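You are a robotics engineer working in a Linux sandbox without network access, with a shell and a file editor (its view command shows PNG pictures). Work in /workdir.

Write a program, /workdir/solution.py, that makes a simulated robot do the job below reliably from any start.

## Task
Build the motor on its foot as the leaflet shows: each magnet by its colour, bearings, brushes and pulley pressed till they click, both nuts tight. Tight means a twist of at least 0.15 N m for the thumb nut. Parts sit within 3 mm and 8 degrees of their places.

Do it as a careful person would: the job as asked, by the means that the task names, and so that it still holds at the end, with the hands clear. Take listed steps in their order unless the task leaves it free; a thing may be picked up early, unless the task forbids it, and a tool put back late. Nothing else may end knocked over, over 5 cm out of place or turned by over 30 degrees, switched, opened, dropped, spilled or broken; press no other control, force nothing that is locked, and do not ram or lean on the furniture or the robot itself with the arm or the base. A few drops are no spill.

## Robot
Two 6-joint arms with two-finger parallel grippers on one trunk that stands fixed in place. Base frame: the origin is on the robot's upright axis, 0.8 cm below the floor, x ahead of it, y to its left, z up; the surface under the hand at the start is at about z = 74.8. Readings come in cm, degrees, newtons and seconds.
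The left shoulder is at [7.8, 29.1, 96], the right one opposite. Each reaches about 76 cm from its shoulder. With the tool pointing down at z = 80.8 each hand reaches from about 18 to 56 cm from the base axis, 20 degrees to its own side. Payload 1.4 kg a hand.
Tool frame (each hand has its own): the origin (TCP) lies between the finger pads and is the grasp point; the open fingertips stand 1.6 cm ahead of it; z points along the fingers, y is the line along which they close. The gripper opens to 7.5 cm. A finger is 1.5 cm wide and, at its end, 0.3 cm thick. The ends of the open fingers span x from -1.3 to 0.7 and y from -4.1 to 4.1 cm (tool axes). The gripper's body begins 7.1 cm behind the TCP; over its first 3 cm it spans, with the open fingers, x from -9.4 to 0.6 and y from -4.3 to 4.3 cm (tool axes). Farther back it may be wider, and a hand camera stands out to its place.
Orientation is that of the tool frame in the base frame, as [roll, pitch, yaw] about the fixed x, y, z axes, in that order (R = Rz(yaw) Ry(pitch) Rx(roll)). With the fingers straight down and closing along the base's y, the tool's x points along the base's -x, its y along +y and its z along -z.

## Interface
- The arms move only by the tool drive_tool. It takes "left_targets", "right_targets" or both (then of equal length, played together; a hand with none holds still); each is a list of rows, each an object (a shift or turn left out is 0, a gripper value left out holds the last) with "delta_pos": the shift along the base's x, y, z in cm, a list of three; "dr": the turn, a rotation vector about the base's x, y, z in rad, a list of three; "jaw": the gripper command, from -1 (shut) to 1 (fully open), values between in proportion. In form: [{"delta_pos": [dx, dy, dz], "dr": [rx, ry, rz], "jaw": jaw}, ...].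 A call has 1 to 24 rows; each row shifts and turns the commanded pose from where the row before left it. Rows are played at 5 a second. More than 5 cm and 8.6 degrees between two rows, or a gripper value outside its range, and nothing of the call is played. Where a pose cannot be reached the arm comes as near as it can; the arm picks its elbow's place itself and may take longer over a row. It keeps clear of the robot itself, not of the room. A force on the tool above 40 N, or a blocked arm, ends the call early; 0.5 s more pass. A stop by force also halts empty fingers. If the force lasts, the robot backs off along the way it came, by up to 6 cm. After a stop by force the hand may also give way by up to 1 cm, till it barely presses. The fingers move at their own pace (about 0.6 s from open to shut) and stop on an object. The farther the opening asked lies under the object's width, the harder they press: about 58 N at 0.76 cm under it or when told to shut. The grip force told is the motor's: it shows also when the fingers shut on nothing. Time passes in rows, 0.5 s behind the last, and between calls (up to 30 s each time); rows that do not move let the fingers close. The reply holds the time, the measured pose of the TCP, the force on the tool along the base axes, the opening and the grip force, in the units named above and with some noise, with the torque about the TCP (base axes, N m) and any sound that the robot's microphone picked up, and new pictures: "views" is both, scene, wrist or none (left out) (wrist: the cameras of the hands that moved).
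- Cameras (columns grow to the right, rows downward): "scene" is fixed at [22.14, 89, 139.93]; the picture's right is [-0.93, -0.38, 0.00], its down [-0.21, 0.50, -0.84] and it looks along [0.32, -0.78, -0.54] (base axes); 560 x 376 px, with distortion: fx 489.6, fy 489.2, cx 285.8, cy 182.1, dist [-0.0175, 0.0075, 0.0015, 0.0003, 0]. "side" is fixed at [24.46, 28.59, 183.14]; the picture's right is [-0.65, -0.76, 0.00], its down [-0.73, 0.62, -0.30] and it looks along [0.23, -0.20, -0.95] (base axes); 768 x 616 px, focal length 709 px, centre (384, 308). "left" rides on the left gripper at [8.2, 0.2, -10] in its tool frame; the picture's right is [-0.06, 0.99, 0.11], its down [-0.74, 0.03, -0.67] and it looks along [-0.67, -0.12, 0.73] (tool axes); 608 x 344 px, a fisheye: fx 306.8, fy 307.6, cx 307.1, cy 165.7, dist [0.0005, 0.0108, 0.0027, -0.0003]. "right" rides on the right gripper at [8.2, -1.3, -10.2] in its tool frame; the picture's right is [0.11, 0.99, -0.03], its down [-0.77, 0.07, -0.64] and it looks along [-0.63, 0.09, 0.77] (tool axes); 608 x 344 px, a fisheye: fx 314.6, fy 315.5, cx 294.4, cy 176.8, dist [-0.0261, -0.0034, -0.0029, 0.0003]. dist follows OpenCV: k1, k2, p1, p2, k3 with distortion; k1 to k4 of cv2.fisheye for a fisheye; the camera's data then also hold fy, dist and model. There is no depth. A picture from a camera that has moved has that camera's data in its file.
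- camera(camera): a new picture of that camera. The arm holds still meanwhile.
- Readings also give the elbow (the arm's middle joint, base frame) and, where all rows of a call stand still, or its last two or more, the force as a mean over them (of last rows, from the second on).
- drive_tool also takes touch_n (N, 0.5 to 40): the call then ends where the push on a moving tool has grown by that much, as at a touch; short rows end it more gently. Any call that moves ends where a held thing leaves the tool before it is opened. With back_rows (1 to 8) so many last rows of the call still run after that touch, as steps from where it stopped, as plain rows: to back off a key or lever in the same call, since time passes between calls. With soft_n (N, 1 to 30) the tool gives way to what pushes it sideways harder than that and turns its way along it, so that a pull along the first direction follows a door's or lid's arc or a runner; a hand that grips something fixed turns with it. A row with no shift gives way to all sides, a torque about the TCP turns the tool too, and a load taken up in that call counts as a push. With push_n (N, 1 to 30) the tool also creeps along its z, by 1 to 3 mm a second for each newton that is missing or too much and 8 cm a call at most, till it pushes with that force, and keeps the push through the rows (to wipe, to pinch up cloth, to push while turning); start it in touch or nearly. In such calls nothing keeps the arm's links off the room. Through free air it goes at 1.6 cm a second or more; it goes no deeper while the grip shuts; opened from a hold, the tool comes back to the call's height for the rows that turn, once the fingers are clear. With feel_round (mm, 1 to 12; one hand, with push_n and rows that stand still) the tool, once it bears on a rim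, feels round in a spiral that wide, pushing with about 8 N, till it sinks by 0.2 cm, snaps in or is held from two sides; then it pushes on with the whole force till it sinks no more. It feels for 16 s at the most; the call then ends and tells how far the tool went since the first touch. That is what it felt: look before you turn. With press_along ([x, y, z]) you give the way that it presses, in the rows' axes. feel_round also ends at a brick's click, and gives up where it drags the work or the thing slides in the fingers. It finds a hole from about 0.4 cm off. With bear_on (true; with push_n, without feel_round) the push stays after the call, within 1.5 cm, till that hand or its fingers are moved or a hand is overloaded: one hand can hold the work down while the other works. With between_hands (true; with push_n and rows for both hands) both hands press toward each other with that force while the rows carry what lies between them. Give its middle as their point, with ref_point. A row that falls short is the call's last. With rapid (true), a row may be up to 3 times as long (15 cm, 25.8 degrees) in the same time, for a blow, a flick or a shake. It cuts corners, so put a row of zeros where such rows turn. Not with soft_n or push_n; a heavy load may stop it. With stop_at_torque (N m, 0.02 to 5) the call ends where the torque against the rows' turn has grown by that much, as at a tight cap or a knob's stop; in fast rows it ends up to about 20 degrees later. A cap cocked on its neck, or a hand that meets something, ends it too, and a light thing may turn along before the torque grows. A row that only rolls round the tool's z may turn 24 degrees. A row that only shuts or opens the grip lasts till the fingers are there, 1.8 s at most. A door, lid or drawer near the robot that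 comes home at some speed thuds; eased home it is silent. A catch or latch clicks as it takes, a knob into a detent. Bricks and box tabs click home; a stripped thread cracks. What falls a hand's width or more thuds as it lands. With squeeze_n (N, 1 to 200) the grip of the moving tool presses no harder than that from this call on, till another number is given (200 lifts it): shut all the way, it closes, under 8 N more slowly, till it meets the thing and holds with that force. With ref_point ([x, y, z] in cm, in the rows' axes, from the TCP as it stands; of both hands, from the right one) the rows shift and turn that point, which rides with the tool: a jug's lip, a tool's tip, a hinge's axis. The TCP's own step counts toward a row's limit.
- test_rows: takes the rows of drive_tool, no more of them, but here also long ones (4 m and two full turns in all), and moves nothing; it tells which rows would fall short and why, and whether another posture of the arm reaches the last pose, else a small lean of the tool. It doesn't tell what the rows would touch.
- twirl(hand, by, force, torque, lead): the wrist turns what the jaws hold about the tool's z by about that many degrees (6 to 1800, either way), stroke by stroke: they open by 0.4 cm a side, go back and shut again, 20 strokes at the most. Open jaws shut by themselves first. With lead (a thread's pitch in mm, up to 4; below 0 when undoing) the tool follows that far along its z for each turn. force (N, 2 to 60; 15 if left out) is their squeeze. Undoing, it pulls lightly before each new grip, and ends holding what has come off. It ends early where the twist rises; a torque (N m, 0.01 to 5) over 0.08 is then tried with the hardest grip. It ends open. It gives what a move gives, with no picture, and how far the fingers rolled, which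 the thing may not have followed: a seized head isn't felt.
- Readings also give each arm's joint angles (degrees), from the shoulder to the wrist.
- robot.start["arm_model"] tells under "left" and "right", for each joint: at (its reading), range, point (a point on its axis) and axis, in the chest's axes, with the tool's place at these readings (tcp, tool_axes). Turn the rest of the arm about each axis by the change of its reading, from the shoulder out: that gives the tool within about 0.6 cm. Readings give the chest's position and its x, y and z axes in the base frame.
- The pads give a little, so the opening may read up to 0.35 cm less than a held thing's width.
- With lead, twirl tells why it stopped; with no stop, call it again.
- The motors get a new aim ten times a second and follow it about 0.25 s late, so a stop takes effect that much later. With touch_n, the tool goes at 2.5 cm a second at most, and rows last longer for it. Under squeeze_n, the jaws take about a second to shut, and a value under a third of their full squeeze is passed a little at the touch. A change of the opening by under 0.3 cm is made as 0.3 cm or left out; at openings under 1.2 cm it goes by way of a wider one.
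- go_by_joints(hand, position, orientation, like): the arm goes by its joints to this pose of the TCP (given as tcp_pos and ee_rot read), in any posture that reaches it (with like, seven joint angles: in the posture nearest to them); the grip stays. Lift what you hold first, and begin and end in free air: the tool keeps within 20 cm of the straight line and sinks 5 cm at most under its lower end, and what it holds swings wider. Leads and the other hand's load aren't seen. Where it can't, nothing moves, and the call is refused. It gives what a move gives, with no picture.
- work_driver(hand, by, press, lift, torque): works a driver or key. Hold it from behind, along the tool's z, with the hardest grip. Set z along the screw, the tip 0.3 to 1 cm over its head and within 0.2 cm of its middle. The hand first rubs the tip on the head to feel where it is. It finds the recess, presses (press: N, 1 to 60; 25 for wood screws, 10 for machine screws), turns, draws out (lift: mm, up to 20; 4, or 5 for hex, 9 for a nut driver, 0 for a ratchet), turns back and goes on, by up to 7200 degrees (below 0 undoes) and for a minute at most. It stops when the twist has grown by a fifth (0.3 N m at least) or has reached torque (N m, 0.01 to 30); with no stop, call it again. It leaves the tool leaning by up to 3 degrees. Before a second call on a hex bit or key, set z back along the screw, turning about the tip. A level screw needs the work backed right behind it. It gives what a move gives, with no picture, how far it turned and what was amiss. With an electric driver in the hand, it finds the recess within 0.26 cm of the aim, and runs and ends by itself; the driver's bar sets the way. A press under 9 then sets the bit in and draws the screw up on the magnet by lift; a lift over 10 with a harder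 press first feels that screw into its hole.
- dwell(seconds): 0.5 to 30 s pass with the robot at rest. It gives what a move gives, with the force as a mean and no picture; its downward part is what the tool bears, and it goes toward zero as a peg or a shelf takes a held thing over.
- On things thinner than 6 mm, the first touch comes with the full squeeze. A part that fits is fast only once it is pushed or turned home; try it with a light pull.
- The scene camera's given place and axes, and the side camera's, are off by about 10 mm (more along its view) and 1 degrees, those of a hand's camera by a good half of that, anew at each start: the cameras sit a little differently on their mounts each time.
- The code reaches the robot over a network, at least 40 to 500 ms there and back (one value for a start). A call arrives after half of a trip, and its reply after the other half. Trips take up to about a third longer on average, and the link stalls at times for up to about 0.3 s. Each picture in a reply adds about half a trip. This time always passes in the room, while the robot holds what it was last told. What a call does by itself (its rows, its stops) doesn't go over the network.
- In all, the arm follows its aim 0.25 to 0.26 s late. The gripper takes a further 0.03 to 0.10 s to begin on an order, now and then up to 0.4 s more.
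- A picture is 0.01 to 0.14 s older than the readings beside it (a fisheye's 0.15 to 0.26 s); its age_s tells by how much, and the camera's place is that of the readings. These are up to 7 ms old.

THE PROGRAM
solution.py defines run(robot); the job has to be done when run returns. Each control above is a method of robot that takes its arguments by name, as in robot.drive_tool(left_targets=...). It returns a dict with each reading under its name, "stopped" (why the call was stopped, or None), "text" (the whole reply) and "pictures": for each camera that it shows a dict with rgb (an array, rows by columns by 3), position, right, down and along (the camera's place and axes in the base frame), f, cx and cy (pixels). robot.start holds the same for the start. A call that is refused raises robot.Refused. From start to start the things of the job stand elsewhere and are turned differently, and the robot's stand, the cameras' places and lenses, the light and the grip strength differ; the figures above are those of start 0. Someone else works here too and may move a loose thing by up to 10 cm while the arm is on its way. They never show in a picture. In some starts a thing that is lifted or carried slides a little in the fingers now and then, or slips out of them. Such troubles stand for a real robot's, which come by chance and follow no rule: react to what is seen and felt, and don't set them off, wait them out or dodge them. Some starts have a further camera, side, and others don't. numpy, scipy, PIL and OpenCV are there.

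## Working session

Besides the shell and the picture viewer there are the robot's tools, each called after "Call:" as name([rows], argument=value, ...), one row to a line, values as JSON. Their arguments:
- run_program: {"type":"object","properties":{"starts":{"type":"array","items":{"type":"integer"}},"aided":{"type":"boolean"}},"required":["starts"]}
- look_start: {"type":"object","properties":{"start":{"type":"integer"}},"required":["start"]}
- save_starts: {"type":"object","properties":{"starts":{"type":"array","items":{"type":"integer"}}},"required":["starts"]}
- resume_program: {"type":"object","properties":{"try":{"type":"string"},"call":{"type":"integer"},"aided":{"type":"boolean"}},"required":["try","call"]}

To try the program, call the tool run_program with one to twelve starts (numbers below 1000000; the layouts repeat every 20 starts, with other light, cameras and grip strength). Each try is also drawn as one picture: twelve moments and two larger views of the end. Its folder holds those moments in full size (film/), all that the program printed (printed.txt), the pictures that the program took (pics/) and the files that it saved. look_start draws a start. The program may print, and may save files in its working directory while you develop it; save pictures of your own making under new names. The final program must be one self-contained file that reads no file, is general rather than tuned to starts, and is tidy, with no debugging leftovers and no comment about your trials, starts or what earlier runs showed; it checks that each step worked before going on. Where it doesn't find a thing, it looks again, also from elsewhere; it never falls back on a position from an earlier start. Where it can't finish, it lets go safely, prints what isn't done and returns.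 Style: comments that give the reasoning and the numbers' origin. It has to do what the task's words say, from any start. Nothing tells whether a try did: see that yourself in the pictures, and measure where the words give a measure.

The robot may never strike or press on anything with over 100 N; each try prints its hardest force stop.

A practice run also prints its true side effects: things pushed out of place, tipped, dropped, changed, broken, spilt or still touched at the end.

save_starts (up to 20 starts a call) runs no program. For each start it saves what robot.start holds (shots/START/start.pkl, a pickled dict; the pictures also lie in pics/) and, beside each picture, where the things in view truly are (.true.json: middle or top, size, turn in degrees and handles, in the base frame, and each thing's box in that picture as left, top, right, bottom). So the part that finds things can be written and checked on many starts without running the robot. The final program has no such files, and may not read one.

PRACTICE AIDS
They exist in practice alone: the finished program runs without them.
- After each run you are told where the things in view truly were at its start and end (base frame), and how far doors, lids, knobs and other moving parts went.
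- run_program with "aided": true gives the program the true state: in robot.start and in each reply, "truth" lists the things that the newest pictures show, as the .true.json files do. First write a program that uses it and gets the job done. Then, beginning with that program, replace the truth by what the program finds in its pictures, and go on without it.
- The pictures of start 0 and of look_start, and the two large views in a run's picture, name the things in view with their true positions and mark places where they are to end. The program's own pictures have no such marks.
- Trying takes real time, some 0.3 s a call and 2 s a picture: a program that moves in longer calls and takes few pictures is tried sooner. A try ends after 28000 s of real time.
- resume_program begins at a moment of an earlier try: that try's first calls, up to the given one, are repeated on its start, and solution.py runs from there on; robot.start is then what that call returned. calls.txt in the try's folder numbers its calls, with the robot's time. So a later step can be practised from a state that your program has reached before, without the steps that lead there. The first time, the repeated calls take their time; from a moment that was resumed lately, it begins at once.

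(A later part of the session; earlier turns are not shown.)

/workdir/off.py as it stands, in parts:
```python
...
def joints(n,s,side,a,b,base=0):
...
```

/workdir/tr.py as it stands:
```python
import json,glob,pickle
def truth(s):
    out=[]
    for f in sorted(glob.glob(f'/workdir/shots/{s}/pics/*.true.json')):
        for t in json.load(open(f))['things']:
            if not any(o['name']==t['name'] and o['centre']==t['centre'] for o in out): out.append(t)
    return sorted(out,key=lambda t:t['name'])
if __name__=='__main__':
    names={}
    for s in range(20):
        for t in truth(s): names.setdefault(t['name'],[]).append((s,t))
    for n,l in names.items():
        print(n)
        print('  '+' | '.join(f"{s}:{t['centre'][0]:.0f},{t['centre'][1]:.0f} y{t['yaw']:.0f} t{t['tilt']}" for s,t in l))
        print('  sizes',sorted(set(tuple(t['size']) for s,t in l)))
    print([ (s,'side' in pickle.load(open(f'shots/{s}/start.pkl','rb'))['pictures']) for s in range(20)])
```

```bash
cd /workdir; cat src/h_grasp.py src/f_fit.py src/b_view.py; cat exp/aid.py exp/dev.py sy.sh off.py
```

```text
# ---------------------------------------------------------------- choosing grasps

def compass(*degrees):
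    return np.array([about(UP, turn)[:, 0] for turn in degrees])


ANY, ACROSS = compass(*range(0, 360, 3)), compass(*range(75, 106, 5), *range(255, 286, 5))
# Two opposite places on a part that the pads can press, in the part's axes: x and y of the point midway between them,
# the directions in which the fingers may close, the width, and between which heights the fingertips may end.
# A pinch with a skew only serves to bring a part nearer: the pads close up to that many degrees off, and turn it straight.
Pinch = namedtuple("Pinch", "middle ways width low high skew", defaults=[0])
MAGNET_PINCHES = [Pinch((0, 1.35), compass(0, 180), 4.32, 2.6, 3.9), Pinch((0, 2.26), np.array([UP, -UP]), 4.4, 2.2, 2.2)]
PINCHES = {
    "foot": [Pinch((0, 0), ACROSS, 3.54, 1.63, 1.63), *(Pinch((x, 0), ANY, 0.48, 5.0, 6.0, 1) for x in (STUD, -STUD))],
    "bearing": [Pinch((0, 0), ANY, 2.38, 0.35, 0.35)],
    "red magnet": MAGNET_PINCHES,
    "blue magnet": MAGNET_PINCHES,
    "armature": [Pinch((0, 0), ANY, 0.78, 7.0, 8.5)],
    "spacer": [Pinch((0, 0), ANY, 1.58, 0.2, 0.2)],
    "can": [Pinch((0, 0), ANY, 5.78, 3.8, 4.5)],
    "shield": [Pinch((0, 0), ACROSS, 5.8, 0.2, 0.2), Pinch((0, 0), ANY, 2.86, 0.93, 0.93, 1)],
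    "brush": [Pinch((0, 0), compass(0, 180), 1.18, 2.0, 2.3), Pinch((0, 0), compass(90, 270), 0.8, 2.0, 2.3),
              Pinch((0, 0), np.array([UP, -UP]), 2.95, 1.47, 1.47, 12), Pinch((0, 0), compass(0, 180), 1.18, 1.6, 2.3, 40)],
    "nut": [Pinch((0, 0), ANY, 2.16, 0.4, 0.4)],
    "fan": [Pinch((0, 0), compass(*range(0, 360, 45)), 5.0, 0.6, 0.6)],
    "pulley": [Pinch((0, 0), ANY, 2.4, 0.1, 0.1)],
}
WEIGHTS = {"can": 2.0, "armature": 2.4, "shield": 0.8, "red magnet": 0.6, "blue magnet": 0.6}     # N, from volume and material
TWO_ENDED = ("bearing", "spacer", "can", "pulley", "red magnet", "blue magnet")
Grasp = namedtuple("Grasp", "arm body hold width opening way")
TIP_GAP = 0.12                         # fingertips stay this far above what a part lies on


def upright(body):
    return abs(body.T[2, 2]) > 0.7


def spun(T, count=36):
    return np.array([T @ pose(about(UP, 360 * k / count)) for k in range(count)])


def either_end(body):
    return body.kind in TWO_ENDED and not body.tried


def reversed_pose(body, T):
    """The pose in which a part whose ends are alike fills the same place, end for end."""
    return T @ pose(about([0, 1, 0], 180), [0, 0, 2 * body.shape.middle[2] * body.scale])


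def is_round(body):
    return body.kind in ("bearing", "armature", "spacer", "can", "nut", "pulley")


def grounded(body, floor):
    return shifted(body.T, (floor - body.corners()[:, 2].min()) * UP)


def resting(body, floor):
    """The pose into which a body that was let go a little askew settles on a level floor."""
    up = body.T[2, :3]
    flat = np.sign(up) * (np.abs(up) == np.abs(up).max())
    if not upright(body) and is_round(body):
        flat = up
    turn = Rotation.align_vectors([UP], [body.T[:3, :3] @ flat])[0].as_matrix()
    return grounded(body.at(pose(turn, body.middle()) @ shifted(body.T, -body.middle())), floor)


def lean(T):
    """Degrees by which a tool is tilted about its closing line; above 0 the camera's side is the lower one."""
    return np.degrees(np.arctan2(-T[..., 2, 0], -T[..., 2, 2]))


def downward(tips, headings, leans=0.0):
    """Tool poses with the fingertips at given points; at heading 0 the camera is on the robot's side of the fingers."""
    angles = np.c_[headings, -np.broadcast_to(leans, len(headings))]
    T = np.tile(np.eye(4), (len(headings), 1, 1))
    T[:, :3, :3] = Rotation.from_euler("ZY", angles, degrees=True).as_matrix() * [-1, 1, -1]
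    T[:, :3, 3] = tips - T[:, :3, :3] @ TIP
    return T


def trial_grasps(body, floor, rng, count):
    """Tool poses that pinch the body with a level closing line; for each, a row of its pinch's width, skew and way."""
    poses, rows, axis = [np.zeros((0, 4, 4))], [np.zeros((0, 5))], body.T[:3, 2]
    for pinch in PINCHES[body.kind]:
        ways = pinch.ways[np.abs(pinch.ways @ body.T[2, :3]) < 0.2]
        if not len(ways):
            continue
        ways = ways[rng.integers(len(ways), size=count)]
        y = Rotation.from_rotvec(np.outer(rng.uniform(-1, 1, count) * pinch.skew, UP), degrees=True).apply(ways @ body.T[:3, :3].T)
        level = unit(np.cross(UP, y))
        tilt = np.radians(rng.uniform(-50, 65, (count, 1)))
        z = np.cos(tilt) * np.cross(level, y) - np.sin(tilt) * level
        R = np.stack([np.cross(y, z), y, z], -1)
        heights = rng.uniform(pinch.low, pinch.high, count)
        other_end = rng.random(count) < (axis[2] < 0 if upright(body) else 0.5 * (body.kind in TWO_ENDED))
        heights = np.where(other_end, body.shape.box[1, 2] - heights, heights)
        deepest = body.world(np.c_[np.tile(pinch.middle, (count, 1)), heights])
        if not upright(body):
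            deepest[:, 2] = np.maximum(deepest[:, 2] - 1.0, floor + TIP_GAP) + (pinch.skew > 0) * rng.uniform(0, 0.3, count)
        # A tilted finger reaches deepest with a corner.
        corner = np.clip(tilt / math.radians(30), -1, 1)
        origin = deepest - (R @ (TIP + corner * [0.6, 0, 0])[..., None])[..., 0]
        origin[:, 2:] += 0.6 * (1 - np.abs(corner)) * np.abs(np.sin(tilt))
        if not (upright(body) or pinch.skew or body.kind.endswith("magnet")):
            # Once the part is stood up, neither corner may reach below that height.
            ends = body.local(origin[:, None] + (TIP + np.outer([-0.6, 0.6], [1, 0, 0])) @ R.transpose(0, 2, 1))[..., 2]
            origin += np.outer(heights - np.where(other_end, ends.max(1), ends.min(1)), axis * body.scale)
        T = np.tile(np.eye(4), (count, 1, 1))
        T[:, :3, :3], T[:, :3, 3] = R, origin
        poses.append(T)
        rows.append(np.c_[np.tile([pinch.width * body.scale, pinch.skew], (count, 1)), ways])
    return np.vstack(poses), np.vstack(rows)


def reach_cost(room, arm, poses, rise=0.0):
    """A quick rating of tool poses: by the joints' limits, there and rise cm higher, and the hand's height over the table."""
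    hand = hand_balls(arm)
    hand = hand[(hand[:, 0] < -8) | (hand[:, 0] > 7) | (hand[:, 2] > 1.2)]
    heights = poses[:, 2, :3] @ hand[:, :3].T + poses[:, 2, 3:] - hand[:, 3] - needed_room(hand)
    costs, left = np.full(len(poses), np.inf), np.flatnonzero(heights.min(1) > room.table.z)
    margins = arm.kin.solve([poses[left], shifted(poses[left], (rise + 4) * UP)])[1].min(0)
    costs[left] = np.where(margins > 5, 8 / np.maximum(margins, 5), np.inf)
    return costs


def needed_room(hand):
    """The camera steers the fingertips; farther back the hand's doubtful tilt, some 2 degrees, needs room."""
    return 0.045 * np.linalg.norm((hand[:, :3] - TIP)[:, ::2], axis=1)


def arm_room(arm, count):
    need = needed_room(hand_balls(arm))
    return np.r_[need, np.full(count - len(need), 1.5)]


def swollen(arm, balls):
    return balls + np.outer(arm_room(arm, balls.shape[-2]), [0, 0, 0, 1])


def crowding(room, arm, poses, openings, body, at):
    """How cramped the hand is at tool poses and just above them, with the body at another pose: infinite if it touches."""
    costs, openings, left = np.zeros(len(poses)), np.broadcast_to(openings, len(poses)), np.arange(len(poses))
    for rise in (0, 1.2, 3):
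        balls = arm_balls(arm, arm.kin.solve(shifted(poses[left], rise * UP))[0], openings[left], loaded=False)
        need = arm_room(arm, balls.shape[1])
        spare = room.gaps(balls, (body,)) - need
        if at is not None:
            spare = np.minimum(spare, body.at(at).distance(balls[..., :3]) - balls[..., 3] - need)
        costs[left] += np.where(spare.min(1) < 0, np.inf, np.sqrt(np.exp(-np.abs(spare) / (0.15 + need)).sum(1)) / 4)
        left = left[np.isfinite(costs[left])]
        if not len(left):
            break
    return costs


def rating(room, arm, poses, opening, body, rise=0.0):
    """The cost of tool poses by reach and by crowding, where the hand may touch one body."""
    costs = reach_cost(room, arm, poses, rise)
    left = np.flatnonzero(np.isfinite(costs))
    if len(left):
        costs[left] += crowding(room, arm, poses[left], opening, body, None)
    return costs


def any_lean(arm, tools):
    return (lean(tools) / 70) ** 2


def needed_lean(arm, tools):
    """Leaning far, a hand sees little of what is under it; but a part that was taken lying can't be held otherwise."""
    return np.minimum((lean(tools) / 24) ** 2, 3)


def little_lean(arm, tools):
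    return ((lean(tools) - 5) / 12) ** 2


class Transfer:
    """The easiest way to bring a body into one of the goal poses, with changes of grasp at stops on the table.

    Grasps and resting poses form a graph. Its edges are first rated by reach alone; only those on the best way so far
    are tested against the room, till a way is left that has passed.
    """
    HOP = 2.0                          # the cost of taking a part once more, against that of a cramped pose

    def __init__(self, room, arms, body, goals, stops, liking, rise, rng):
        self.room, self.body, self.grasps = room, body, []
        self.poses = np.array([body.T, *stops, *goals])
        self.final = np.arange(len(self.poses)) > len(stops)
        costs = []
        for arm in arms:
            holds, rows = self.holds(arm, goals[0], rng)
            widths, rough, ways = rows[:, 0], rows[:, 1] > 0, rows[:, 2:]
            skew = np.linalg.norm(np.cross(holds[:, 1, :3], ways), axis=1)
            spare = np.minimum(rng.choice([0.6, 1.0, 1.8, 1.8], len(holds)), OPEN - widths)
            self.grasps += [Grasp(arm, body, *row) for row in zip(holds, widths, widths + spare + 3 * skew, ways)]
            tools = self.poses[:, None] @ np.linalg.inv(holds)
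            costs.append([reach_cost(room, arm, T, rise * final) + (liking if final else any_lean)(arm, T) + 0.4 / spare
                          + np.where(rough, np.inf if final and rise else 0.5 + 3 * skew, 0) for T, final in zip(tools, self.final)])
        self.costs = np.hstack(costs) + 0.8
        self.tested = ~np.isfinite(self.costs)
        for _ in range(150):
            way = self.best_way()
            untested = [(p, g) for p, g in way if not self.tested[p, g]]
            if not untested:
                break
            self.test(*untested[0])
        if not way or untested:
            raise Failure(f"no grasp is found for the {body.kind}")
        self.grasp, self.direct, self.goal = self.grasps[way[0][1]], len(way) == 2, self.poses[way[-1][0]]
        # Where the first grasp may end, and what it costs from there on.
        ends = np.isfinite(self.onward) & (self.final == self.direct) & (np.arange(len(self.poses)) > 0)
        self.ends, self.end_costs = self.poses[ends], self.onward[ends]

    def holds(self, arm, goal, rng):
        body, floor = self.body, self.body.corners()[:, 2].min()
        poses, rows = trial_grasps(body, floor, rng, 3000)
        chosen = rng.permutation(np.flatnonzero(np.isfinite(reach_cost(self.room, arm, poses))))[:200 + 100 * len(PINCHES[body.kind])]
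        if not upright(body):
            chosen = np.r_[chosen, rng.permutation(len(poses))[:400]]
        late_poses, late_rows = trial_grasps(body.at(goal), floor, rng, 150)
        return np.vstack([np.linalg.inv(poses[chosen]) @ body.T, np.linalg.inv(late_poses) @ goal]), np.r_[rows[chosen], late_rows]

    def best_way(self):
        """Pairs of pose and grasp, from where the body lies to a goal."""
        self.onward = np.where(self.final, 0.0, np.inf)
        for _ in range(4):
            self.carrying = (self.costs[1:] + self.onward[1:, None]).min(0)
            self.onward = np.where(self.final, 0.0, (self.costs + self.carrying).min(1) + self.HOP)
        way, p = [], 0
        while np.isfinite(self.onward[0]) and not self.final[p]:
            g = (self.costs[p] + self.carrying).argmin()
            way.append((p, g))
            p = (self.costs[1:, g] + self.onward[1:]).argmin() + 1
            way.append((p, g))
        return way

    def test(self, p, g):
        """Tests one grasp at a pose, and with it the arm's other grasps there."""
        arm = self.grasps[g].arm
        which = [i for i in np.flatnonzero(~self.tested[p]) if self.grasps[i].arm is arm]
        tools = self.poses[p] @ np.linalg.inv([self.grasps[i].hold for i in which])
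        openings = np.array([self.grasps[i].opening for i in which])
        self.costs[p, which] += crowding(self.room, arm, tools, openings, self.body, self.poses[p]) - (0.8 if p == 0 else 1.6)
        self.tested[p, which] = True


# ---------------------------------------------------------------- fitting shapes to the edges in pictures

class Profiles:
    """How strong an edge a view shows at each half pixel across expected edges."""

    def __init__(self, view, points, directions, reach):
        self.view, self.points = view, points
        self.uv = view.project(points)
        ahead = unit(view.project(points + 0.02 * directions) - self.uv)
        self.normal = ahead[:, ::-1] * [1, -1]
        self.offsets = np.arange(-reach - 1.5, reach + 1.6, 0.5)
        across = self.uv[:, None] + self.normal[:, None] * self.offsets[:, None]
        lines = sample(view.image(), across + ahead[:, None] * np.array([-1.3, 0, 1.3])[:, None, None, None], cv2.INTER_CUBIC)
        self.slope = gaussian_filter1d(lines.mean(0), 1.3, axis=1, order=1, mode="nearest") * 2
        skew = gaussian_filter1d(lines[2] - lines[0], 1.3, axis=1, mode="nearest") / 2.6
        self.raw = np.sqrt(np.maximum((self.slope ** 2).sum(-1) - (skew ** 2).sum(-1), 0))
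        # Half strength at a step of some 8 % a pixel, which is well above the sensor's grain.
        level = 3 + 0.08 * lines[1].mean((1, 2))[:, None]
        crests = np.pad((self.raw[:, 1:-1] >= self.raw[:, :-2]) & (self.raw[:, 1:-1] > self.raw[:, 2:]), ((0, 0), (1, 1)))
        self.strength = crests * self.raw ** 2 / (self.raw ** 2 + level ** 2)

    def jacobian(self, pivot):
        """Pixels across each edge for a turn about pivot and for a shift."""
        shift = np.stack([((self.view.project(self.points + 0.01 * e) - self.uv) * self.normal).sum(1) * 100 for e in np.eye(3)], 1)
        return np.c_[np.cross(self.points - pivot, shift), shift]

    def peaks(self, expected, width):
        """The place and strength of the likeliest edge near the expected offsets."""
        raw, rows = self.raw, np.arange(len(self.raw))
        merit = self.strength * raw ** 0.3 * np.exp(-0.5 * ((self.offsets - expected[:, None]) / width) ** 2)
        k = merit[:, 1:-1].argmax(1) + 1
        a, b, c = raw[rows, k - 1], raw[rows, k], raw[rows, k + 1]
        return self.offsets[k] + np.clip(0.25 * (c - a) / (2 * b - a - c + 1e-6), -0.25, 0.25), self.strength[rows, k]


def align(profiles, pivot, basis, offset, search, zoom=0.0):
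    """The twist basis @ x that lays expected edges on seen ones; x + offset is a priori normal with unit spread.
< truncated lines 289-343 >
... the base's axes."""
    sigma = np.r_[np.radians(turn) * np.ones(3), np.array(shift) * np.ones(3)]
    return np.diag(sigma)[:, sigma > 0]


def on_table(turn, shift):
    return spread((0, 0, turn), (shift, shift, 0))


class Fit:
    """Moves bodies, as one rigid group, onto their edges in the views."""

    def __init__(self, bodies, views, basis, others=(), rounds=3, search=True, pivot=None, zoom=0.02):
        self.pivot, self.x = bodies[0].middle() if pivot is None else pivot, np.zeros(basis.shape[1])
        self.support, self.count, self.doubt = 0.0, 0, basis @ basis.T
        self.change, self.size = np.eye(4), 1.0
        starts = [body.T for body in bodies]
        for turn in range(rounds):
            wide, profiles = search and turn < (rounds + 1) // 3, []
            for view in views:
                eye, edges = view.T[:3, 3], []
                for body in bodies:
                    points, directions = body.edges(eye)
                    seen = unhidden(view, points, [b for b in (*bodies, *others) if b is not body])
                    seen &= np.abs((unit(points - eye) * directions).sum(1)) < 0.97
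                    edges.append(np.c_[points, directions][seen])
                edges = np.vstack(edges)
                if len(edges) >= 6:
                    sway = np.abs(basis[3:]).max() + np.abs(basis[:3]).max() * bodies[0].shape.radius
                    reach = min(3 + 2.2 * sway * view.lens.focal[0] / np.linalg.norm(eye - self.pivot), 60) if wide else 4
                    profiles.append(Profiles(view, edges[:, :3], edges[:, 3:], round(reach)))
            if not profiles:
                self.support, self.count = 0.0, 0
                break
            step, doubt, self.support, self.size = align(profiles, self.pivot + (basis @ self.x)[3:], basis, self.x, wide, zoom)
            self.x, self.doubt = self.x + step, basis @ doubt @ basis.T
            self.count = sum(len(p.uv) for p in profiles)
            self.change = moved(pose(None, self.pivot), basis @ self.x) @ pose(None, -self.pivot)
            for body, T in zip(bodies, starts):
                body.T = self.change @ T
        self.twist = basis @ self.x


def widening_fit(bodies, views, bases, others, enough, **options):
    """Fits with ever wider spreads till enough of the edges are found; a wider fit has to be clearly the better one."""
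    best = None
    for basis in bases:
        fit = Fit([body.at(body.T) for body in bodies], views, basis, others, rounds=6 if best else 4, **options)
        if not best or fit.support > 1.2 * best.support + 0.02:
            best = fit
        if best.support > enough:
            break
    for body in bodies:
        body.T = best.change @ body.T
    return best


def finger_edges(width, eye):
    points, directions = [], []
    for side, (k, count) in itertools.product((1, -1), enumerate((14, 4, 3, 14, 20, 6))):
        # The pad's edges are outlines only when the camera looks at the pad's face.
        if k >= 2 or width / 2 - side * eye[1] > 1.0 and width > 1.5:
            a, b = (FINGER_OUTLINES[side][k:k + 2] + [0, width / 2, 0]) * [1, side, 1]
            margin = 0.3 if count < 5 else 0.1
            points.append(a + (b - a) * np.linspace(margin, 1 - margin, count)[:, None])
            directions.append(np.tile(unit(b - a), (count, 1)))
    return np.vstack(points), np.vstack(directions)


def find_mount(arm, views):
    """Where the camera truly sits on the hand: the fingers, open and shut, are its calibration target."""
    basis, x, eye = spread(0.45, (0.45, 0.45, 0.65)), np.zeros(6), arm.stated_mount[:3, 3]
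    for reach in (50, 50, 4, 4, 4):
        profiles = []
        for view in views:
            view.T = moved(arm.stated_mount, basis @ x)
            profiles.append(Profiles(view, *finger_edges(view.width if view.width > 0.05 else SHUT, eye), reach))
        step, doubt, support, _ = align(profiles, eye, -basis, x, reach > 4)
        x = x + step
    if support < 0.4:
        x, doubt = 0 * x, np.eye(6)
    arm.mount = arm.seen_mount = moved(arm.stated_mount, basis @ x)
    arm.mount_information = np.linalg.inv(basis @ doubt @ basis.T + np.diag(POSE_DOUBT ** 2))
    for view in views:
        view.T = view.predicted()
    return support


# ---------------------------------------------------------------- pictures

def sample(image, uv, method=cv2.INTER_LINEAR):
    """Bilinear samples of an image at any array of pixel positions."""
    flat = np.ascontiguousarray(uv, np.float32).reshape(-1, 2)
    count = len(flat)
    flat = np.pad(flat, ((0, -count % 512 if count else 512), (0, 0))).reshape(-1, 512, 2)
    out = cv2.remap(image, flat, None, method, borderMode=cv2.BORDER_REPLICATE)
    return out.reshape(-1, *image.shape[2:])[:count].reshape(uv.shape[:-1] + image.shape[2:])


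def blur(image, sigma):
    return cv2.GaussianBlur(image, (0, 0), sigma)


def disc(radius):
    return cv2.getStructuringElement(cv2.MORPH_ELLIPSE, (2 * radius + 1, 2 * radius + 1))


def stated_pose(picture):
    u, _, vt = np.linalg.svd(np.array([picture["right"], picture["down"], picture["along"]]).T)
    return pose(u @ vt, picture["position"])


class Lens:
    """The fisheye of a hand camera (OpenCV's model), in the camera's own axes."""

    def __init__(self, picture):
        self.focal = np.array([picture["f"], picture.get("fy", picture["f"])])
        self.centre = np.array([picture["cx"], picture["cy"]])
        self.k = np.array(picture["dist"], float)
        self.shape = picture["rgb"].shape[:2]
        radius = np.linalg.norm(np.stack(np.meshgrid(*map(np.arange, self.shape[::-1])), -1) - self.centre, axis=-1)
        rings = radius.astype(int).ravel()
        light = np.bincount(rings, picture["rgb"].max(-1).ravel() > 22) / np.maximum(np.bincount(rings), 1)
        self.lit = (radius < np.flatnonzero(light > 0.5).max() - 6).astype(np.uint8)
        self.lit = np.pad(self.lit[3:-3, 3:-3], 3)

    def bend(self, t):
        t2 = t * t
        return 1 + t2 * (self.k[0] + t2 * (self.k[1] + t2 * (self.k[2] + t2 * self.k[3])))

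    def project(self, points):
        r = np.hypot(points[..., 0], points[..., 1]) + 1e-9
        t = np.arctan2(r, points[..., 2])
        return self.centre + self.focal * points[..., :2] * (t * self.bend(np.minimum(t, 1.3)) / r)[..., None]

    def rays(self, uv):
        xy = (uv - self.centre) / self.focal
        r = t = np.hypot(xy[..., 0], xy[..., 1]) + 1e-9
        for _ in range(6):
            t = r / self.bend(np.minimum(t, 1.3))
        return np.concatenate([xy * (np.sin(t) / r)[..., None], np.cos(t)[..., None]], -1)

def populate(w,V,truth):
    f=[t for t in truth if t['name']=='motor foot'][0];w.scale=sc=f['size'][0]/12.4;dz=w.table.z-f['foot_top_z'][0]
    w.room.bodies=[body_of(t,dz,sc) for t in truth if t['name'] in KIND and t['centre'][1]<69]
    for b in w.room.bodies:
        vs=sorted([v for v in V if v.shows(v.project(b.middle()[None]))[0]],key=lambda v:np.linalg.norm(v.T[:3,3]-b.middle()))[:3]
        Fit([b],vs,on_table(2,.3),w.room.without(b))
    w.room.map_unknown()
def alltruth(r):
    out=[]
    for _,_,o in r.log:
        for t in o.get('truth') or []:
            if not any(u['name']==t['name'] and np.linalg.norm(np.subtract(u['centre'],t['centre']))<.5 for u in out): out.append(t)
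    return out
def part(w,kind,i=0): return [b for b in w.room.bodies if b.kind==kind][i]
def tr(*names): return ' '.join('<%s %s y%d t%d %s>'%(t['name'][-4:],t['centre'][:2],t['yaw'],t['tilt'],t['foot_top_z']) for t in ROBOT.truth or [] if any(n in t['name'] for n in names)).replace(',','')
def resume(r,run,name):
    import glob
    s=os.getcwd().split('_start')[1].split('_')[0]
    global BASE
    d=f'/workdir/runs/{run:03d}_start{s}';BASE=int([l for l in open(d+'/say.txt') if l.strip().endswith('CHECKPOINT '+name)][-1].split()[0][1:])
    return restore(d+f'/ck_{name}.pkl')

SN=[0]
def snap(w,name):
    SN[0]+=1
    for v in w.views: v.floats=None
    with open(f"snap_{SN[0]:02d}_{name.replace(' ','')}.pkl","wb") as f: P(f).dump((w.views,w.room.bodies,[(a.held,a.hold) for a in w.arms]))

Body.tried=False;Worker.sway=1.5;View.sure=True

import pickle, time, os, traceback, sys
np.set_printoptions(suppress=True, precision=2, linewidth=200)
class Log:
    def __init__(s, robot):
        s.r = robot; s.log = [("start", {}, robot.start)]; s.start = robot.start; s.Refused = robot.Refused; s.last = robot.start; s.truth=robot.start.get("truth")
    def __getattr__(s, n):
        if n.startswith('__'): raise AttributeError(n)
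        f = getattr(s.r, n)
        def g(**k):
            t = time.time()
            o = f(**k); o["wall"] = time.time() - t
            s.log.append((n, k, {a:b for a,b in o.items() if a!='pictures'}))
            if "left_tcp_pos" in o: s.last = o
            if o.get("truth"): s.truth=o["truth"]
            x=[l for l in o["text"].split("\n") if not l.startswith(("left_","right_","clock","chest","left joints","right joints"))]
            if any(x) and n!="camera": say("  TEXT",x,[k for k in o if k not in s.start and 'mean' not in k and 'joints allow' not in k and k!='wall'])
            return o
        return g
def say(*a):
    with open("say.txt","a") as f: print("#%d t%.0f"%(len(ROBOT.log)-1+BASE,ROBOT.last["clock"]),*a,file=f)
class P(pickle.Pickler):
    def persistent_id(s,o):
        if isinstance(o,Log): return ("robot",)
        if isinstance(o,Shape): return ("shape",[k for k in SHAPES if SHAPES[k] is o][0])
        if isinstance(o,type) and globals().get(o.__name__) is o and o.__module__==Log.__module__: return ("class",o.__name__)
class U(pickle.Unpickler):
    def persistent_load(s,p): return ROBOT if p[0]=="robot" else SHAPES[p[1]] if p[0]=="shape" else globals()[p[1]]
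def checkpoint(name,state):
    with open(f"ck_{name}.pkl","wb") as f: P(f).dump(state)
    say("CHECKPOINT",name)
def restore(path): return U(open(path,"rb")).load()
ROBOT=None;BASE=0
def run(robot):
    global ROBOT
    ROBOT = r = Log(robot)
    try: main(r)
    except Exception as e:
        say(traceback.format_exc()); print('CRASH',repr(e)[:150])
    finally: pickle.dump(r.log, open("log.pkl", "wb"))
KIND={'ball bearing':'bearing','black pulley':'pulley','blue magnet':'blue magnet','red magnet':'red magnet','brass spacer':'spacer','cooling fan':'fan','copper armature':'armature','end shield':'shield','motor foot':'foot','parts block':'block','steel motor can':'can','thumb nut':'nut','yellow carbon brush':'brush'}
def body_of(t,dz,scale):
    k=KIND[t['name']];R=about(UP,t['yaw'])@about([1,0,0],t['tilt']*(-1 if k=='red magnet' else 1))
    b=Body(k,pose(R),scale);b.T[:3,3]=np.array(t['centre'])-b.middle();b.T[2,3]+=t['foot_top_z'][0]+dz-b.corners()[:,2].min();return b
# sy.sh RUN START [grep] : compact say.txt ; env A,B = call range, T tail, C columns
cat runs/$(printf %03d $1)_start$2/say.txt | grep -v '^    ' | awk -v a=${A:-0} -v b=${B:-99999} '{n=substr($1,2)+0; if(n>=a&&n<=b)print}' | sed 's/ t[0-9]* / /; s/  */ /g; s/\[ /[/g; s/ \]/]/g; s/\(\.[0-9][0-9]\)[0-9]*/\1/g; s/\b0\././g' | grep -E "${3:-.}" | cut -c1-${C:-150} | tail -${T:-70}
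import sys;sys.path.insert(0,'/workdir')
from ut import *
_s=''.join(open(f).read() for f in sorted(glob.glob('/workdir/src/*.py'))+['/workdir/exp/dev.py']);open('/tmp/allsrc.py','w').write(_s);exec(compile(_s,'/tmp/allsrc.py','exec'))
def say(*a): print(*a)
def ck(n,s,name): return restore(rd(n,s)+f'/ck_{name}.pkl')
def zoom(v,bodies,half=None,n=400,P=None,draw=True,gam=.65):
    P=bodies[0].middle() if P is None else P;half=half or bodies[0].shape.radius*1.05
    c=v.T[:3,3];z=unit(P-c);x=unit(np.cross(z,UP));y=np.cross(z,x)
    g=np.linspace(-half,half,n);U,W=np.meshgrid(g,g)
    uv=v.project(P+U[...,None]*x+W[...,None]*y).astype(np.float32)
    im=cv2.remap(np.ascontiguousarray(v.rgb[:,:,::-1]),uv,None,cv2.INTER_LANCZOS4);im=(255*(im/255.)**gam).astype(np.uint8)
    for b in bodies if draw else ():
        p,_=b.edges(c);p=p[unhidden(v,p,[o for o in bodies if o is not b])]-c;p=p*(np.linalg.norm(P-c)/(p@z))[:,None]
        for a in (np.c_[p@x,p@y]/half+1)/2*(n-1): cv2.circle(im,tuple(int(k) for k in a*16),14,(255,0,255),-1,cv2.LINE_AA,4)
    return im
def mosaic(tb,V):
    S=np.zeros(MAP_SIZE[::-1]+(3,));W=np.zeros(MAP_SIZE[::-1])
    for v in V:
        uv,sh=tb.lookup(v);w=(cv2.remap(v.free,uv,None,cv2.INTER_LINEAR)>.99)*sh**6
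        S+=cv2.remap(v.rgb,uv,None,cv2.INTER_LINEAR)*w[...,None];W+=w
    return np.ascontiguousarray((S/(W[...,None]+1e-30))[...,::-1].astype(np.uint8).transpose(1,0,2)[::-1,::-1])
def snapshot(n,s,k): return restore(glob.glob(rd(n,s)+f'/snap_{k:02d}_*')[0])
def drawballs(im,v,P,half,B):
    c=v.T[:3,3];z=unit(P-c);x=unit(np.cross(z,UP));y=np.cross(z,x);n=len(im)
    p=B[:,:3]-c;k=np.linalg.norm(P-c)/(p@z);p=p*k[:,None]
    for a,r in zip((np.c_[p@x,p@y]/half+1)/2*(n-1),B[:,3]*k/half*n/2): cv2.circle(im,tuple(int(u) for u in a),int(abs(r)),(0,255,255),1,cv2.LINE_AA)
    return im
def joints(n,s,side,a,b,base=0):
    L=load(n,s);k=Kinematics(pickle.load(open(f'/workdir/shots/{s%20}/start.pkl','rb')),side);q0=None;c=np.zeros(6)
    for j in range(a-base,min(b-base+1,len(L))):
        nm,kk,o=L[j]
        if side+'_targets' not in kk: print(j+base,nm);continue
        q=np.array(o[side+'_joint angles'])[[0,1,3,4,5,6]]
        if q0 is None: q0=q;print(q0)
        else: c=c+sum(np.degrees(np.linalg.solve(k.jacobian(q),np.r_[r['dr'],r['delta_pos']])) for r in kk[side+'_targets'])
        print(j+base,len(kk[side+'_targets']),'c',' '.join('%5.1f'%x for x in c),' q',' '.join('%5.1f'%x for x in q-q0),'F',' '.join('%3.0f'%x for x in o[side+'_contact_force']))
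exec(open('/workdir/exp/aid.py').read())
from tr import truth as _truth
def surveyed(s,fit=True):
    n=13 if s in(0,7,12,18) else 21;w,V=ck(n,s,'survey');T=_truth(s) if n==13 else pickle.load(open(rd(n,s)+'/truth.pkl','rb'))
    for v in V: v.floats=None
    if fit: populate(w,V,T)
    return w,V,T
def nearest(V,b,n=3): return sorted([v for v in V if v.shows(v.project(b.middle()[None]))[0]],key=lambda v:np.linalg.norm(v.T[:3,3]-b.middle()))[:n]
SURVEYED=[*range(15),18]
def views_at(w,n,s,a,b,base=0):
    """rebuild the registered views of calls a..b"""
    import json
    L=load(n,s);cams=[i for i,l in enumerate(L) if l[0]=='camera']
    fs=sorted([f for f in glob.glob(rd(n,s)+'/pics/*.png') if not os.path.basename(f).startswith('000_')],key=lambda f:int(os.path.basename(f).split('_')[0]))[-len(cams):]
    out=[]
    for i,f in zip(cams,fs):
        if a<=i+base<=b:
            for arm in w.arms: arm.read([l[2] for l in L[:i] if 'left_ee_rot' in l[2]][-1]);arm.residue=np.zeros(6)
            arm=[x for x in w.arms if x.side==L[i][1]['camera']][0];assert arm.side in f
            J=json.load(open(f[:-3]+'json'));J['rgb']=cv2.imread(f)[:,:,::-1]
            v=View(arm,J);w.table.register(v);v.call=i+base;out.append(v)
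    return out
```

```bash
cd /workdir; A=1150 B=1700 T=90 C=170 sh sy.sh 30 10
```

```text
#1154 vague .04
#1154 weight .1 hold change [-.02 .38 -.19 .06 -.03 .22] sup .41 53 [.57 .65 .63 .16 .18 .22]
#1248 aimed inf [-.03 .06 .] h .51 [-.03 -.11 -.34]
#1250 enter (0, 0) at [.17 .29 -.22]
#1252 sunk to [.09 .43 1.3]
#1255 sunk to [.08 .45 1.28]
#1258 sunk to [.06 .45 1.31]
#1262 vague .04
#1262 weight .1 hold change [.36 1.69 .05 .04 -.02 -.37] sup .50 56 [.58 .66 .6 .15 .2 .21]
#1328 aimed inf [.05 .46 .] h .70 [1.05 -.53 .5]
#1330 enter (0, 0) at [.18 .65 -.09]
#1332 enter (0, 0) at [.1 .79 -.09]
#1335 vague .04
#1335 weight .1 hold change [.1 .04 .22 .01 .03 -.01] sup .53 42 [.58 .67 .63 .16 .19 .24]
#1403 aimed inf [-.03 .48 .] h .33 [1.37 .18 1.02]
#1405 enter (.09, 0) at [.11 .33 -.15]
#1407 enter (.09, 0) at [.02 .84 -.11]
#1410 vague .04
#1410 weight .1 hold change [.15 .14 -.34 -. -.07 -.01] sup .42 53 [.59 .66 .62 .19 .2 .22]
#1489 aimed inf [.05 .44 .] h .71 [1.02 1.92 -.28]
#1491 enter (-.09, 0) at [. .44 -.13]
#1493 enter (-.09, 0) at [-.13 .59 -.13]
#1496 vague .04
#1496 weight .1 hold change [.02 -.24 -.18 -.19 .01 .3] sup .53 43 [.57 .66 .62 .2 .19 .31]
#1529 aimed inf [.07 .46 .] h 1.42 [1.9 -.99 .17]
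#1531 enter (0, .09) at [.15 1.31 1.44]
#1533 enter (0, .09) at [-.09 1.19 -.1]
#1536 vague .04
#1536 weight .1 hold change [-.32 .14 -.06 .15 .05 -.27] sup .46 57 [.55 .63 .62 .17 .17 .15]
#1627 aimed inf [-.07 .35 .] h .85 [-.62 1.01 .01]
#1629 enter (0, -.09) at [-.06 .54 -.05]
#1631 enter (0, -.09) at [-.14 .78 -.06]
#1631 FAILURE the brush doesn't go in ['fit_brush', 'lead', 'enter'] <foot [35.1 4.2] y-167 t0 [73.9 83.7]> <ture [35.2 4.2] y171 t0 [75.8 86.9]> <acer [35.1 4.2] y-40 t0
#1636 FAILURE the brush can't be set down as it is held ['free_hands', 'set_down', 'best_goal'] <foot [35.1 4.2] y-167 t0 [73.9 83.7]> <ture [35.1 4.2] y171 t0 [75.8 86.9
#1639 FAILURE the brush can't be set down as it is held ['free_hands', 'set_down', 'best_goal'] <foot [35.1 4.2] y-167 t0 [73.9 83.7]> <ture [35.1 4.2] y171 t0 [75.8 86.9
#1642 FAILURE the brush can't be set down as it is held ['free_hands', 'set_down', 'best_goal'] <foot [35.1 4.2] y-167 t0 [73.9 83.7]> <ture [35.1 4.2] y171 t0 [75.8 86.9
#1645 Traceback (most recent call last):
```

```bash
cd /workdir; A=640 B=1155 T=90 C=190 sh sy.sh 30 10; cat > t_.py <<'E'
from off import *
joints(30,10,'left',1150,1200)
E
export OMP_NUM_THREADS=1; python3 t_.py | head -60
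```

```text
#741 TEXT ['left hand out of reach, approached as far as the arm can: row 5 (row 5: the arm would meet the other arm; short by .5 cm and .0 degrees)'] ['left hand out of reach, approached as
#743 TEXT ['left hand out of reach, approached as far as the arm can: row 1 (row 1: the arm would meet the other arm; short by .4 cm and .0 degrees)'] ['left hand out of reach, approached as
#745 TEXT ['left hand out of reach, approached as far as the arm can: row 1 (row 1: the arm would meet the other arm; short by .5 cm and 1.0 degrees)'] ['left hand out of reach, approached a
#747 TEXT ['left hand out of reach, approached as far as the arm can: row 1 (row 1: the arm would meet the other arm; short by .4 cm and 1.0 degrees)'] ['left hand out of reach, approached a
#748 aimed inf [-3.48 17.28 .] h 4.52 [2.75 3.12 -5.6]
#749 TEXT ['left hand out of reach, approached as far as the arm can: row 1 (row 1: the arm would meet the other arm; short by .5 cm and 1.0 degrees)'] ['left hand out of reach, approached a
#750 enter (0, 0) at [-2.68 17.02 4.51]
#751 TEXT ['left hand out of reach, approached as far as the arm can: row 5 (row 5: the arm would meet the other arm; short by .3 cm and 3.0 degrees)'] ['left hand out of reach, approached a
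#752 enter (0, 0) at [-2.74 16.97 4.44]
#753 TEXT ['left hand out of reach, approached as far as the arm can: row 1 (row 1: the arm would meet the other arm; short by .5 cm and 1.0 degrees)'] ['left hand out of reach, approached a
#756 vague .42
#757 vague .42
#757 armature [-.59 .71 . .03 . .04] sup .56 [.25 -.12]
#757 weight .0 hold change [.46 .9 -1.3 .22 .02 .06] sup .28 741 [.28 .24 .11 .3 .06 .41]
#758 TEXT ['left hand out of reach, approached as far as the arm can: row 24 (row 24: the arm would meet the other arm; short by .5 cm and .0 degrees)'] ['left hand out of reach, approached 
#760 TEXT ['left hand out of reach, approached as far as the arm can: row 3 (row 3: the arm would meet the other arm; short by .5 cm and 1.0 degrees)'] ['left hand out of reach, approached a
#762 TEXT ['left hand out of reach, approached as far as the arm can: row 3 (row 3: the arm would meet the other arm; short by .5 cm and 1.0 degrees)'] ['left hand out of reach, approached a
#764 TEXT ['left hand out of reach, approached as far as the arm can: row 3 (row 3: the arm would meet the other arm; short by .5 cm and 1.0 degrees)'] ['left hand out of reach, approached a
#766 TEXT ['left hand out of reach, approached as far as the arm can: row 3 (row 3: the arm would meet the other arm; short by .5 cm and 1.0 degrees)'] ['left hand out of reach, approached a
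#767 aimed inf [-.98 4.99 .] h 1.97 [-2.04 .75 4.48]
#768 TEXT ['left hand out of reach, approached as far as the arm can: row 1 (row 1: the arm would meet the other arm; short by .8 cm and 1.0 degrees)'] ['left hand out of reach, approached a
#769 enter (0, 0) at [-.59 4.76 1.95]
#771 enter (0, 0) at [.08 5.27 1.89]
#772 TEXT ['left hand out of reach, approached as far as the arm can: row 8 (row 8: the arm would meet the other arm; short by .6 cm and 1.0 degrees)'] ['left hand out of reach, approached a
#776 vague .06
#776 armature [-.1 -.07 . .01 .02 .09] sup .67 [.19 -.01]
#776 weight .0 hold change [-.11 .86 .07 -.18 -.04 .28] sup .40 562 [.2 .11 .12 .07 .05 .06]
#786 aimed inf [-. -.16 .] h .02 [.47 .57 -.3]
#788 enter (.09, 0) at [-.16 .06 -1.43]
#792 vague .03
#792 weight .1 hold change [-.26 -.45 -. . . .02] sup .43 528 [.2 .11 .11 .07 .05 .06]
#802 aimed inf [-.05 -.13 .] h .05 [.32 .38 -.3]
#804 enter (0, 0) at [-.06 -.02 -1.1]
#806 sunk to [-.04 -.03 .06]
#810 CHECK shield [-.86 .28 -.54 .05 .01 -.02] sup .47 503 <ield [35.1 4.1] y-167 t0 [81.9 83.2]>
#810 CHECKPOINT 08
#810 ===== 9 the upper bearing
#810 fetch bearing hops 1 cost 2.7 .4s
#812 pick bearing left lean 7 open 4.2 [.01 -.02 .02 -.] sup .50
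#824 refit [-.02 . -.] err [.18 .24 .09] [-.03 -. .02]
#826 width 2.33 2.42 skew 0 moved [-.01 -.04 .01 .01] sup .45
#838 vague .04
#838 armature [-.13 .08 . . . -.] sup .47 [.08 .13]
#838 weight .1 hold change [.02 -.22 .04 .15 .02 -.18] sup .26 190 [.63 .51 .69 .07 .16 .16]
#866 aimed 2.4 [-.02 -.02 .] h .26 [.16 -.1 .]
#868 enter (0, 0) at [-.24 .08 -.82]
#870 sunk to [-.15 .02 .2]
#883 touch at [-.01 -.01 .06]
#889 TEXT ['heard: snap'] ['heard']
#889 press 20 [-2.2 2. 18.4] [-. .09 -.22]
#891 CHECKPOINT 09
#891 ===== 10 the first brush
#891 fetch brush hops 2 cost 12.7 .3s
#894 pick brush left lean 48 open 3.7 [-.01 .01 -.04 .] sup .46
#910 refit [.01 .01 -.] err [-.04 .06 -.26] [-.03 -.02 .1]
#912 width 1.11 1.20 skew -14 moved [-.04 -.19 -.04 .04] sup .58
#918 weight .1 hold change [-.11 -2.84 -.06 -.1 -.02 -.1] sup .61 27 [.42 .58 .65 .44 1.24 .19]
#920 down [.28 -.43 -.21 .02 .12 .19]
#923 rests [.03 .05 -.8 .11] sup .46 <rush [68.6 19.4] y-63 t90 [73.9 74.8]> <rush [40.1 -18.3] y-157 t90 [73.9 74.8]>
#923 fetch brush hops 1 cost 6.1 .5s
#928 pick brush right lean -16 open 3.0 [-. .2 .52 .02] sup .52
#960 refit [-.01 .02 .02] err [-.13 -.04 -.25] [.05 -.13 .05]
#962 width 1.11 1.20 skew -0 moved [. .39 .05 .] sup .39
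#970 vague .04
#970 weight .1 hold change [-.2 -2.61 .28 .01 .01 .07] sup .65 94 [.62 .32 .51 .12 .24 .09]
#1045 aimed 1.8 [-.02 .03 .] h .57 [2.49 2.16 -1.06]
#1047 enter (0, 0) at [.27 .35 -.06]
#1049 enter (0, 0) at [.11 .35 -.08]
#1052 vague .04
#1052 weight .1 hold change [.15 -.3 -.16 .02 -.02 -.05] sup .59 88 [.7 .34 .57 .14 .28 .09]
#1075 aimed 1.1 [-.04 . .] h .42 [.41 -.36 -.58]
#1077 enter (0, 0) at [.03 .12 -.66]
#1079 sunk to [.06 .14 -.06]
#1084 TEXT ['heard: snap'] ['heard']
#1084 press 17 [2.4 -1.4 15.8] [-.23 -.25 -.49]
#1087 CHECKPOINT 10
#1087 ===== 11 the second brush
#1087 fetch brush hops 2 cost 10.6 .8s
#1091 pick brush left lean 47 open 3.0 [.01 .02 -.01 .] sup .53
#1108 refit [.01 -. .] err [.37 -.23 -.03] [.14 -.03 -.04]
#1110 width 1.11 1.20 skew 0 moved [-.01 .03 .01 .01] sup .80
#1118 weight .1 hold change [-.04 -.59 .06 -.05 -. -.01] sup .84 11 [.51 .66 .7 .77 1.26 .26]
#1120 down [.99 -.08 -.47 -.09 .32 .07]
#1123 rests [-.02 .08 .14 .01] sup .54 <rush [39.8 -17.8] y-154 t90 [73.9 74.8]> <rush [35.6 2.3] y-168 t0 [81.1 84.1]>
#1123 fetch brush hops 1 cost 6.5 .7s
#1129 pick brush right lean -18 open 3.0 [.03 .04 -.12 .01] sup .48
#1143 refit [.01 .01 .02] err [.19 .07 -.18] [.01 .07 -.04]
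#1145 width 1.11 1.20 skew -0 moved [.02 -.02 -.01 .01] sup .51
#1154 vague .04
#1154 weight .1 hold change [-.02 .38 -.19 .06 -.03 .22] sup .41 53 [.57 .65 .63 .16 .18 .22]
1150 camera
1151 drive_tool
1152 camera
[ 49.8 -13.5 136.4   6.4  85.8  48.2]
1153 24 c   0.0   0.0   0.0   0.0   0.0   0.0  q   0.0   0.0   0.0   0.0   0.0   0.0 F   0   1   4
1154 camera
1155 drive_tool
1156 drive_tool
1157 drive_tool
1158 drive_tool
1159 drive_tool
1160 drive_tool
1161 drive_tool
1162 drive_tool
1163 drive_tool
1164 drive_tool
1165 drive_tool
1166 drive_tool
1167 drive_tool
1168 drive_tool
1169 camera
1170 drive_tool
1171 drive_tool
1172 drive_tool
1173 drive_tool
1174 drive_tool
1175 drive_tool
1176 drive_tool
1177 drive_tool
1178 drive_tool
1179 drive_tool
1180 drive_tool
1181 drive_tool
1182 drive_tool
1183 drive_tool
1184 drive_tool
1185 drive_tool
1186 drive_tool
1187 drive_tool
1188 drive_tool
1189 drive_tool
1190 drive_tool
1191 drive_tool
1192 drive_tool
1193 drive_tool
1194 camera
1195 drive_tool
1196 drive_tool
1197 drive_tool
1198 drive_tool
1199 drive_tool
1200 drive_tool
```

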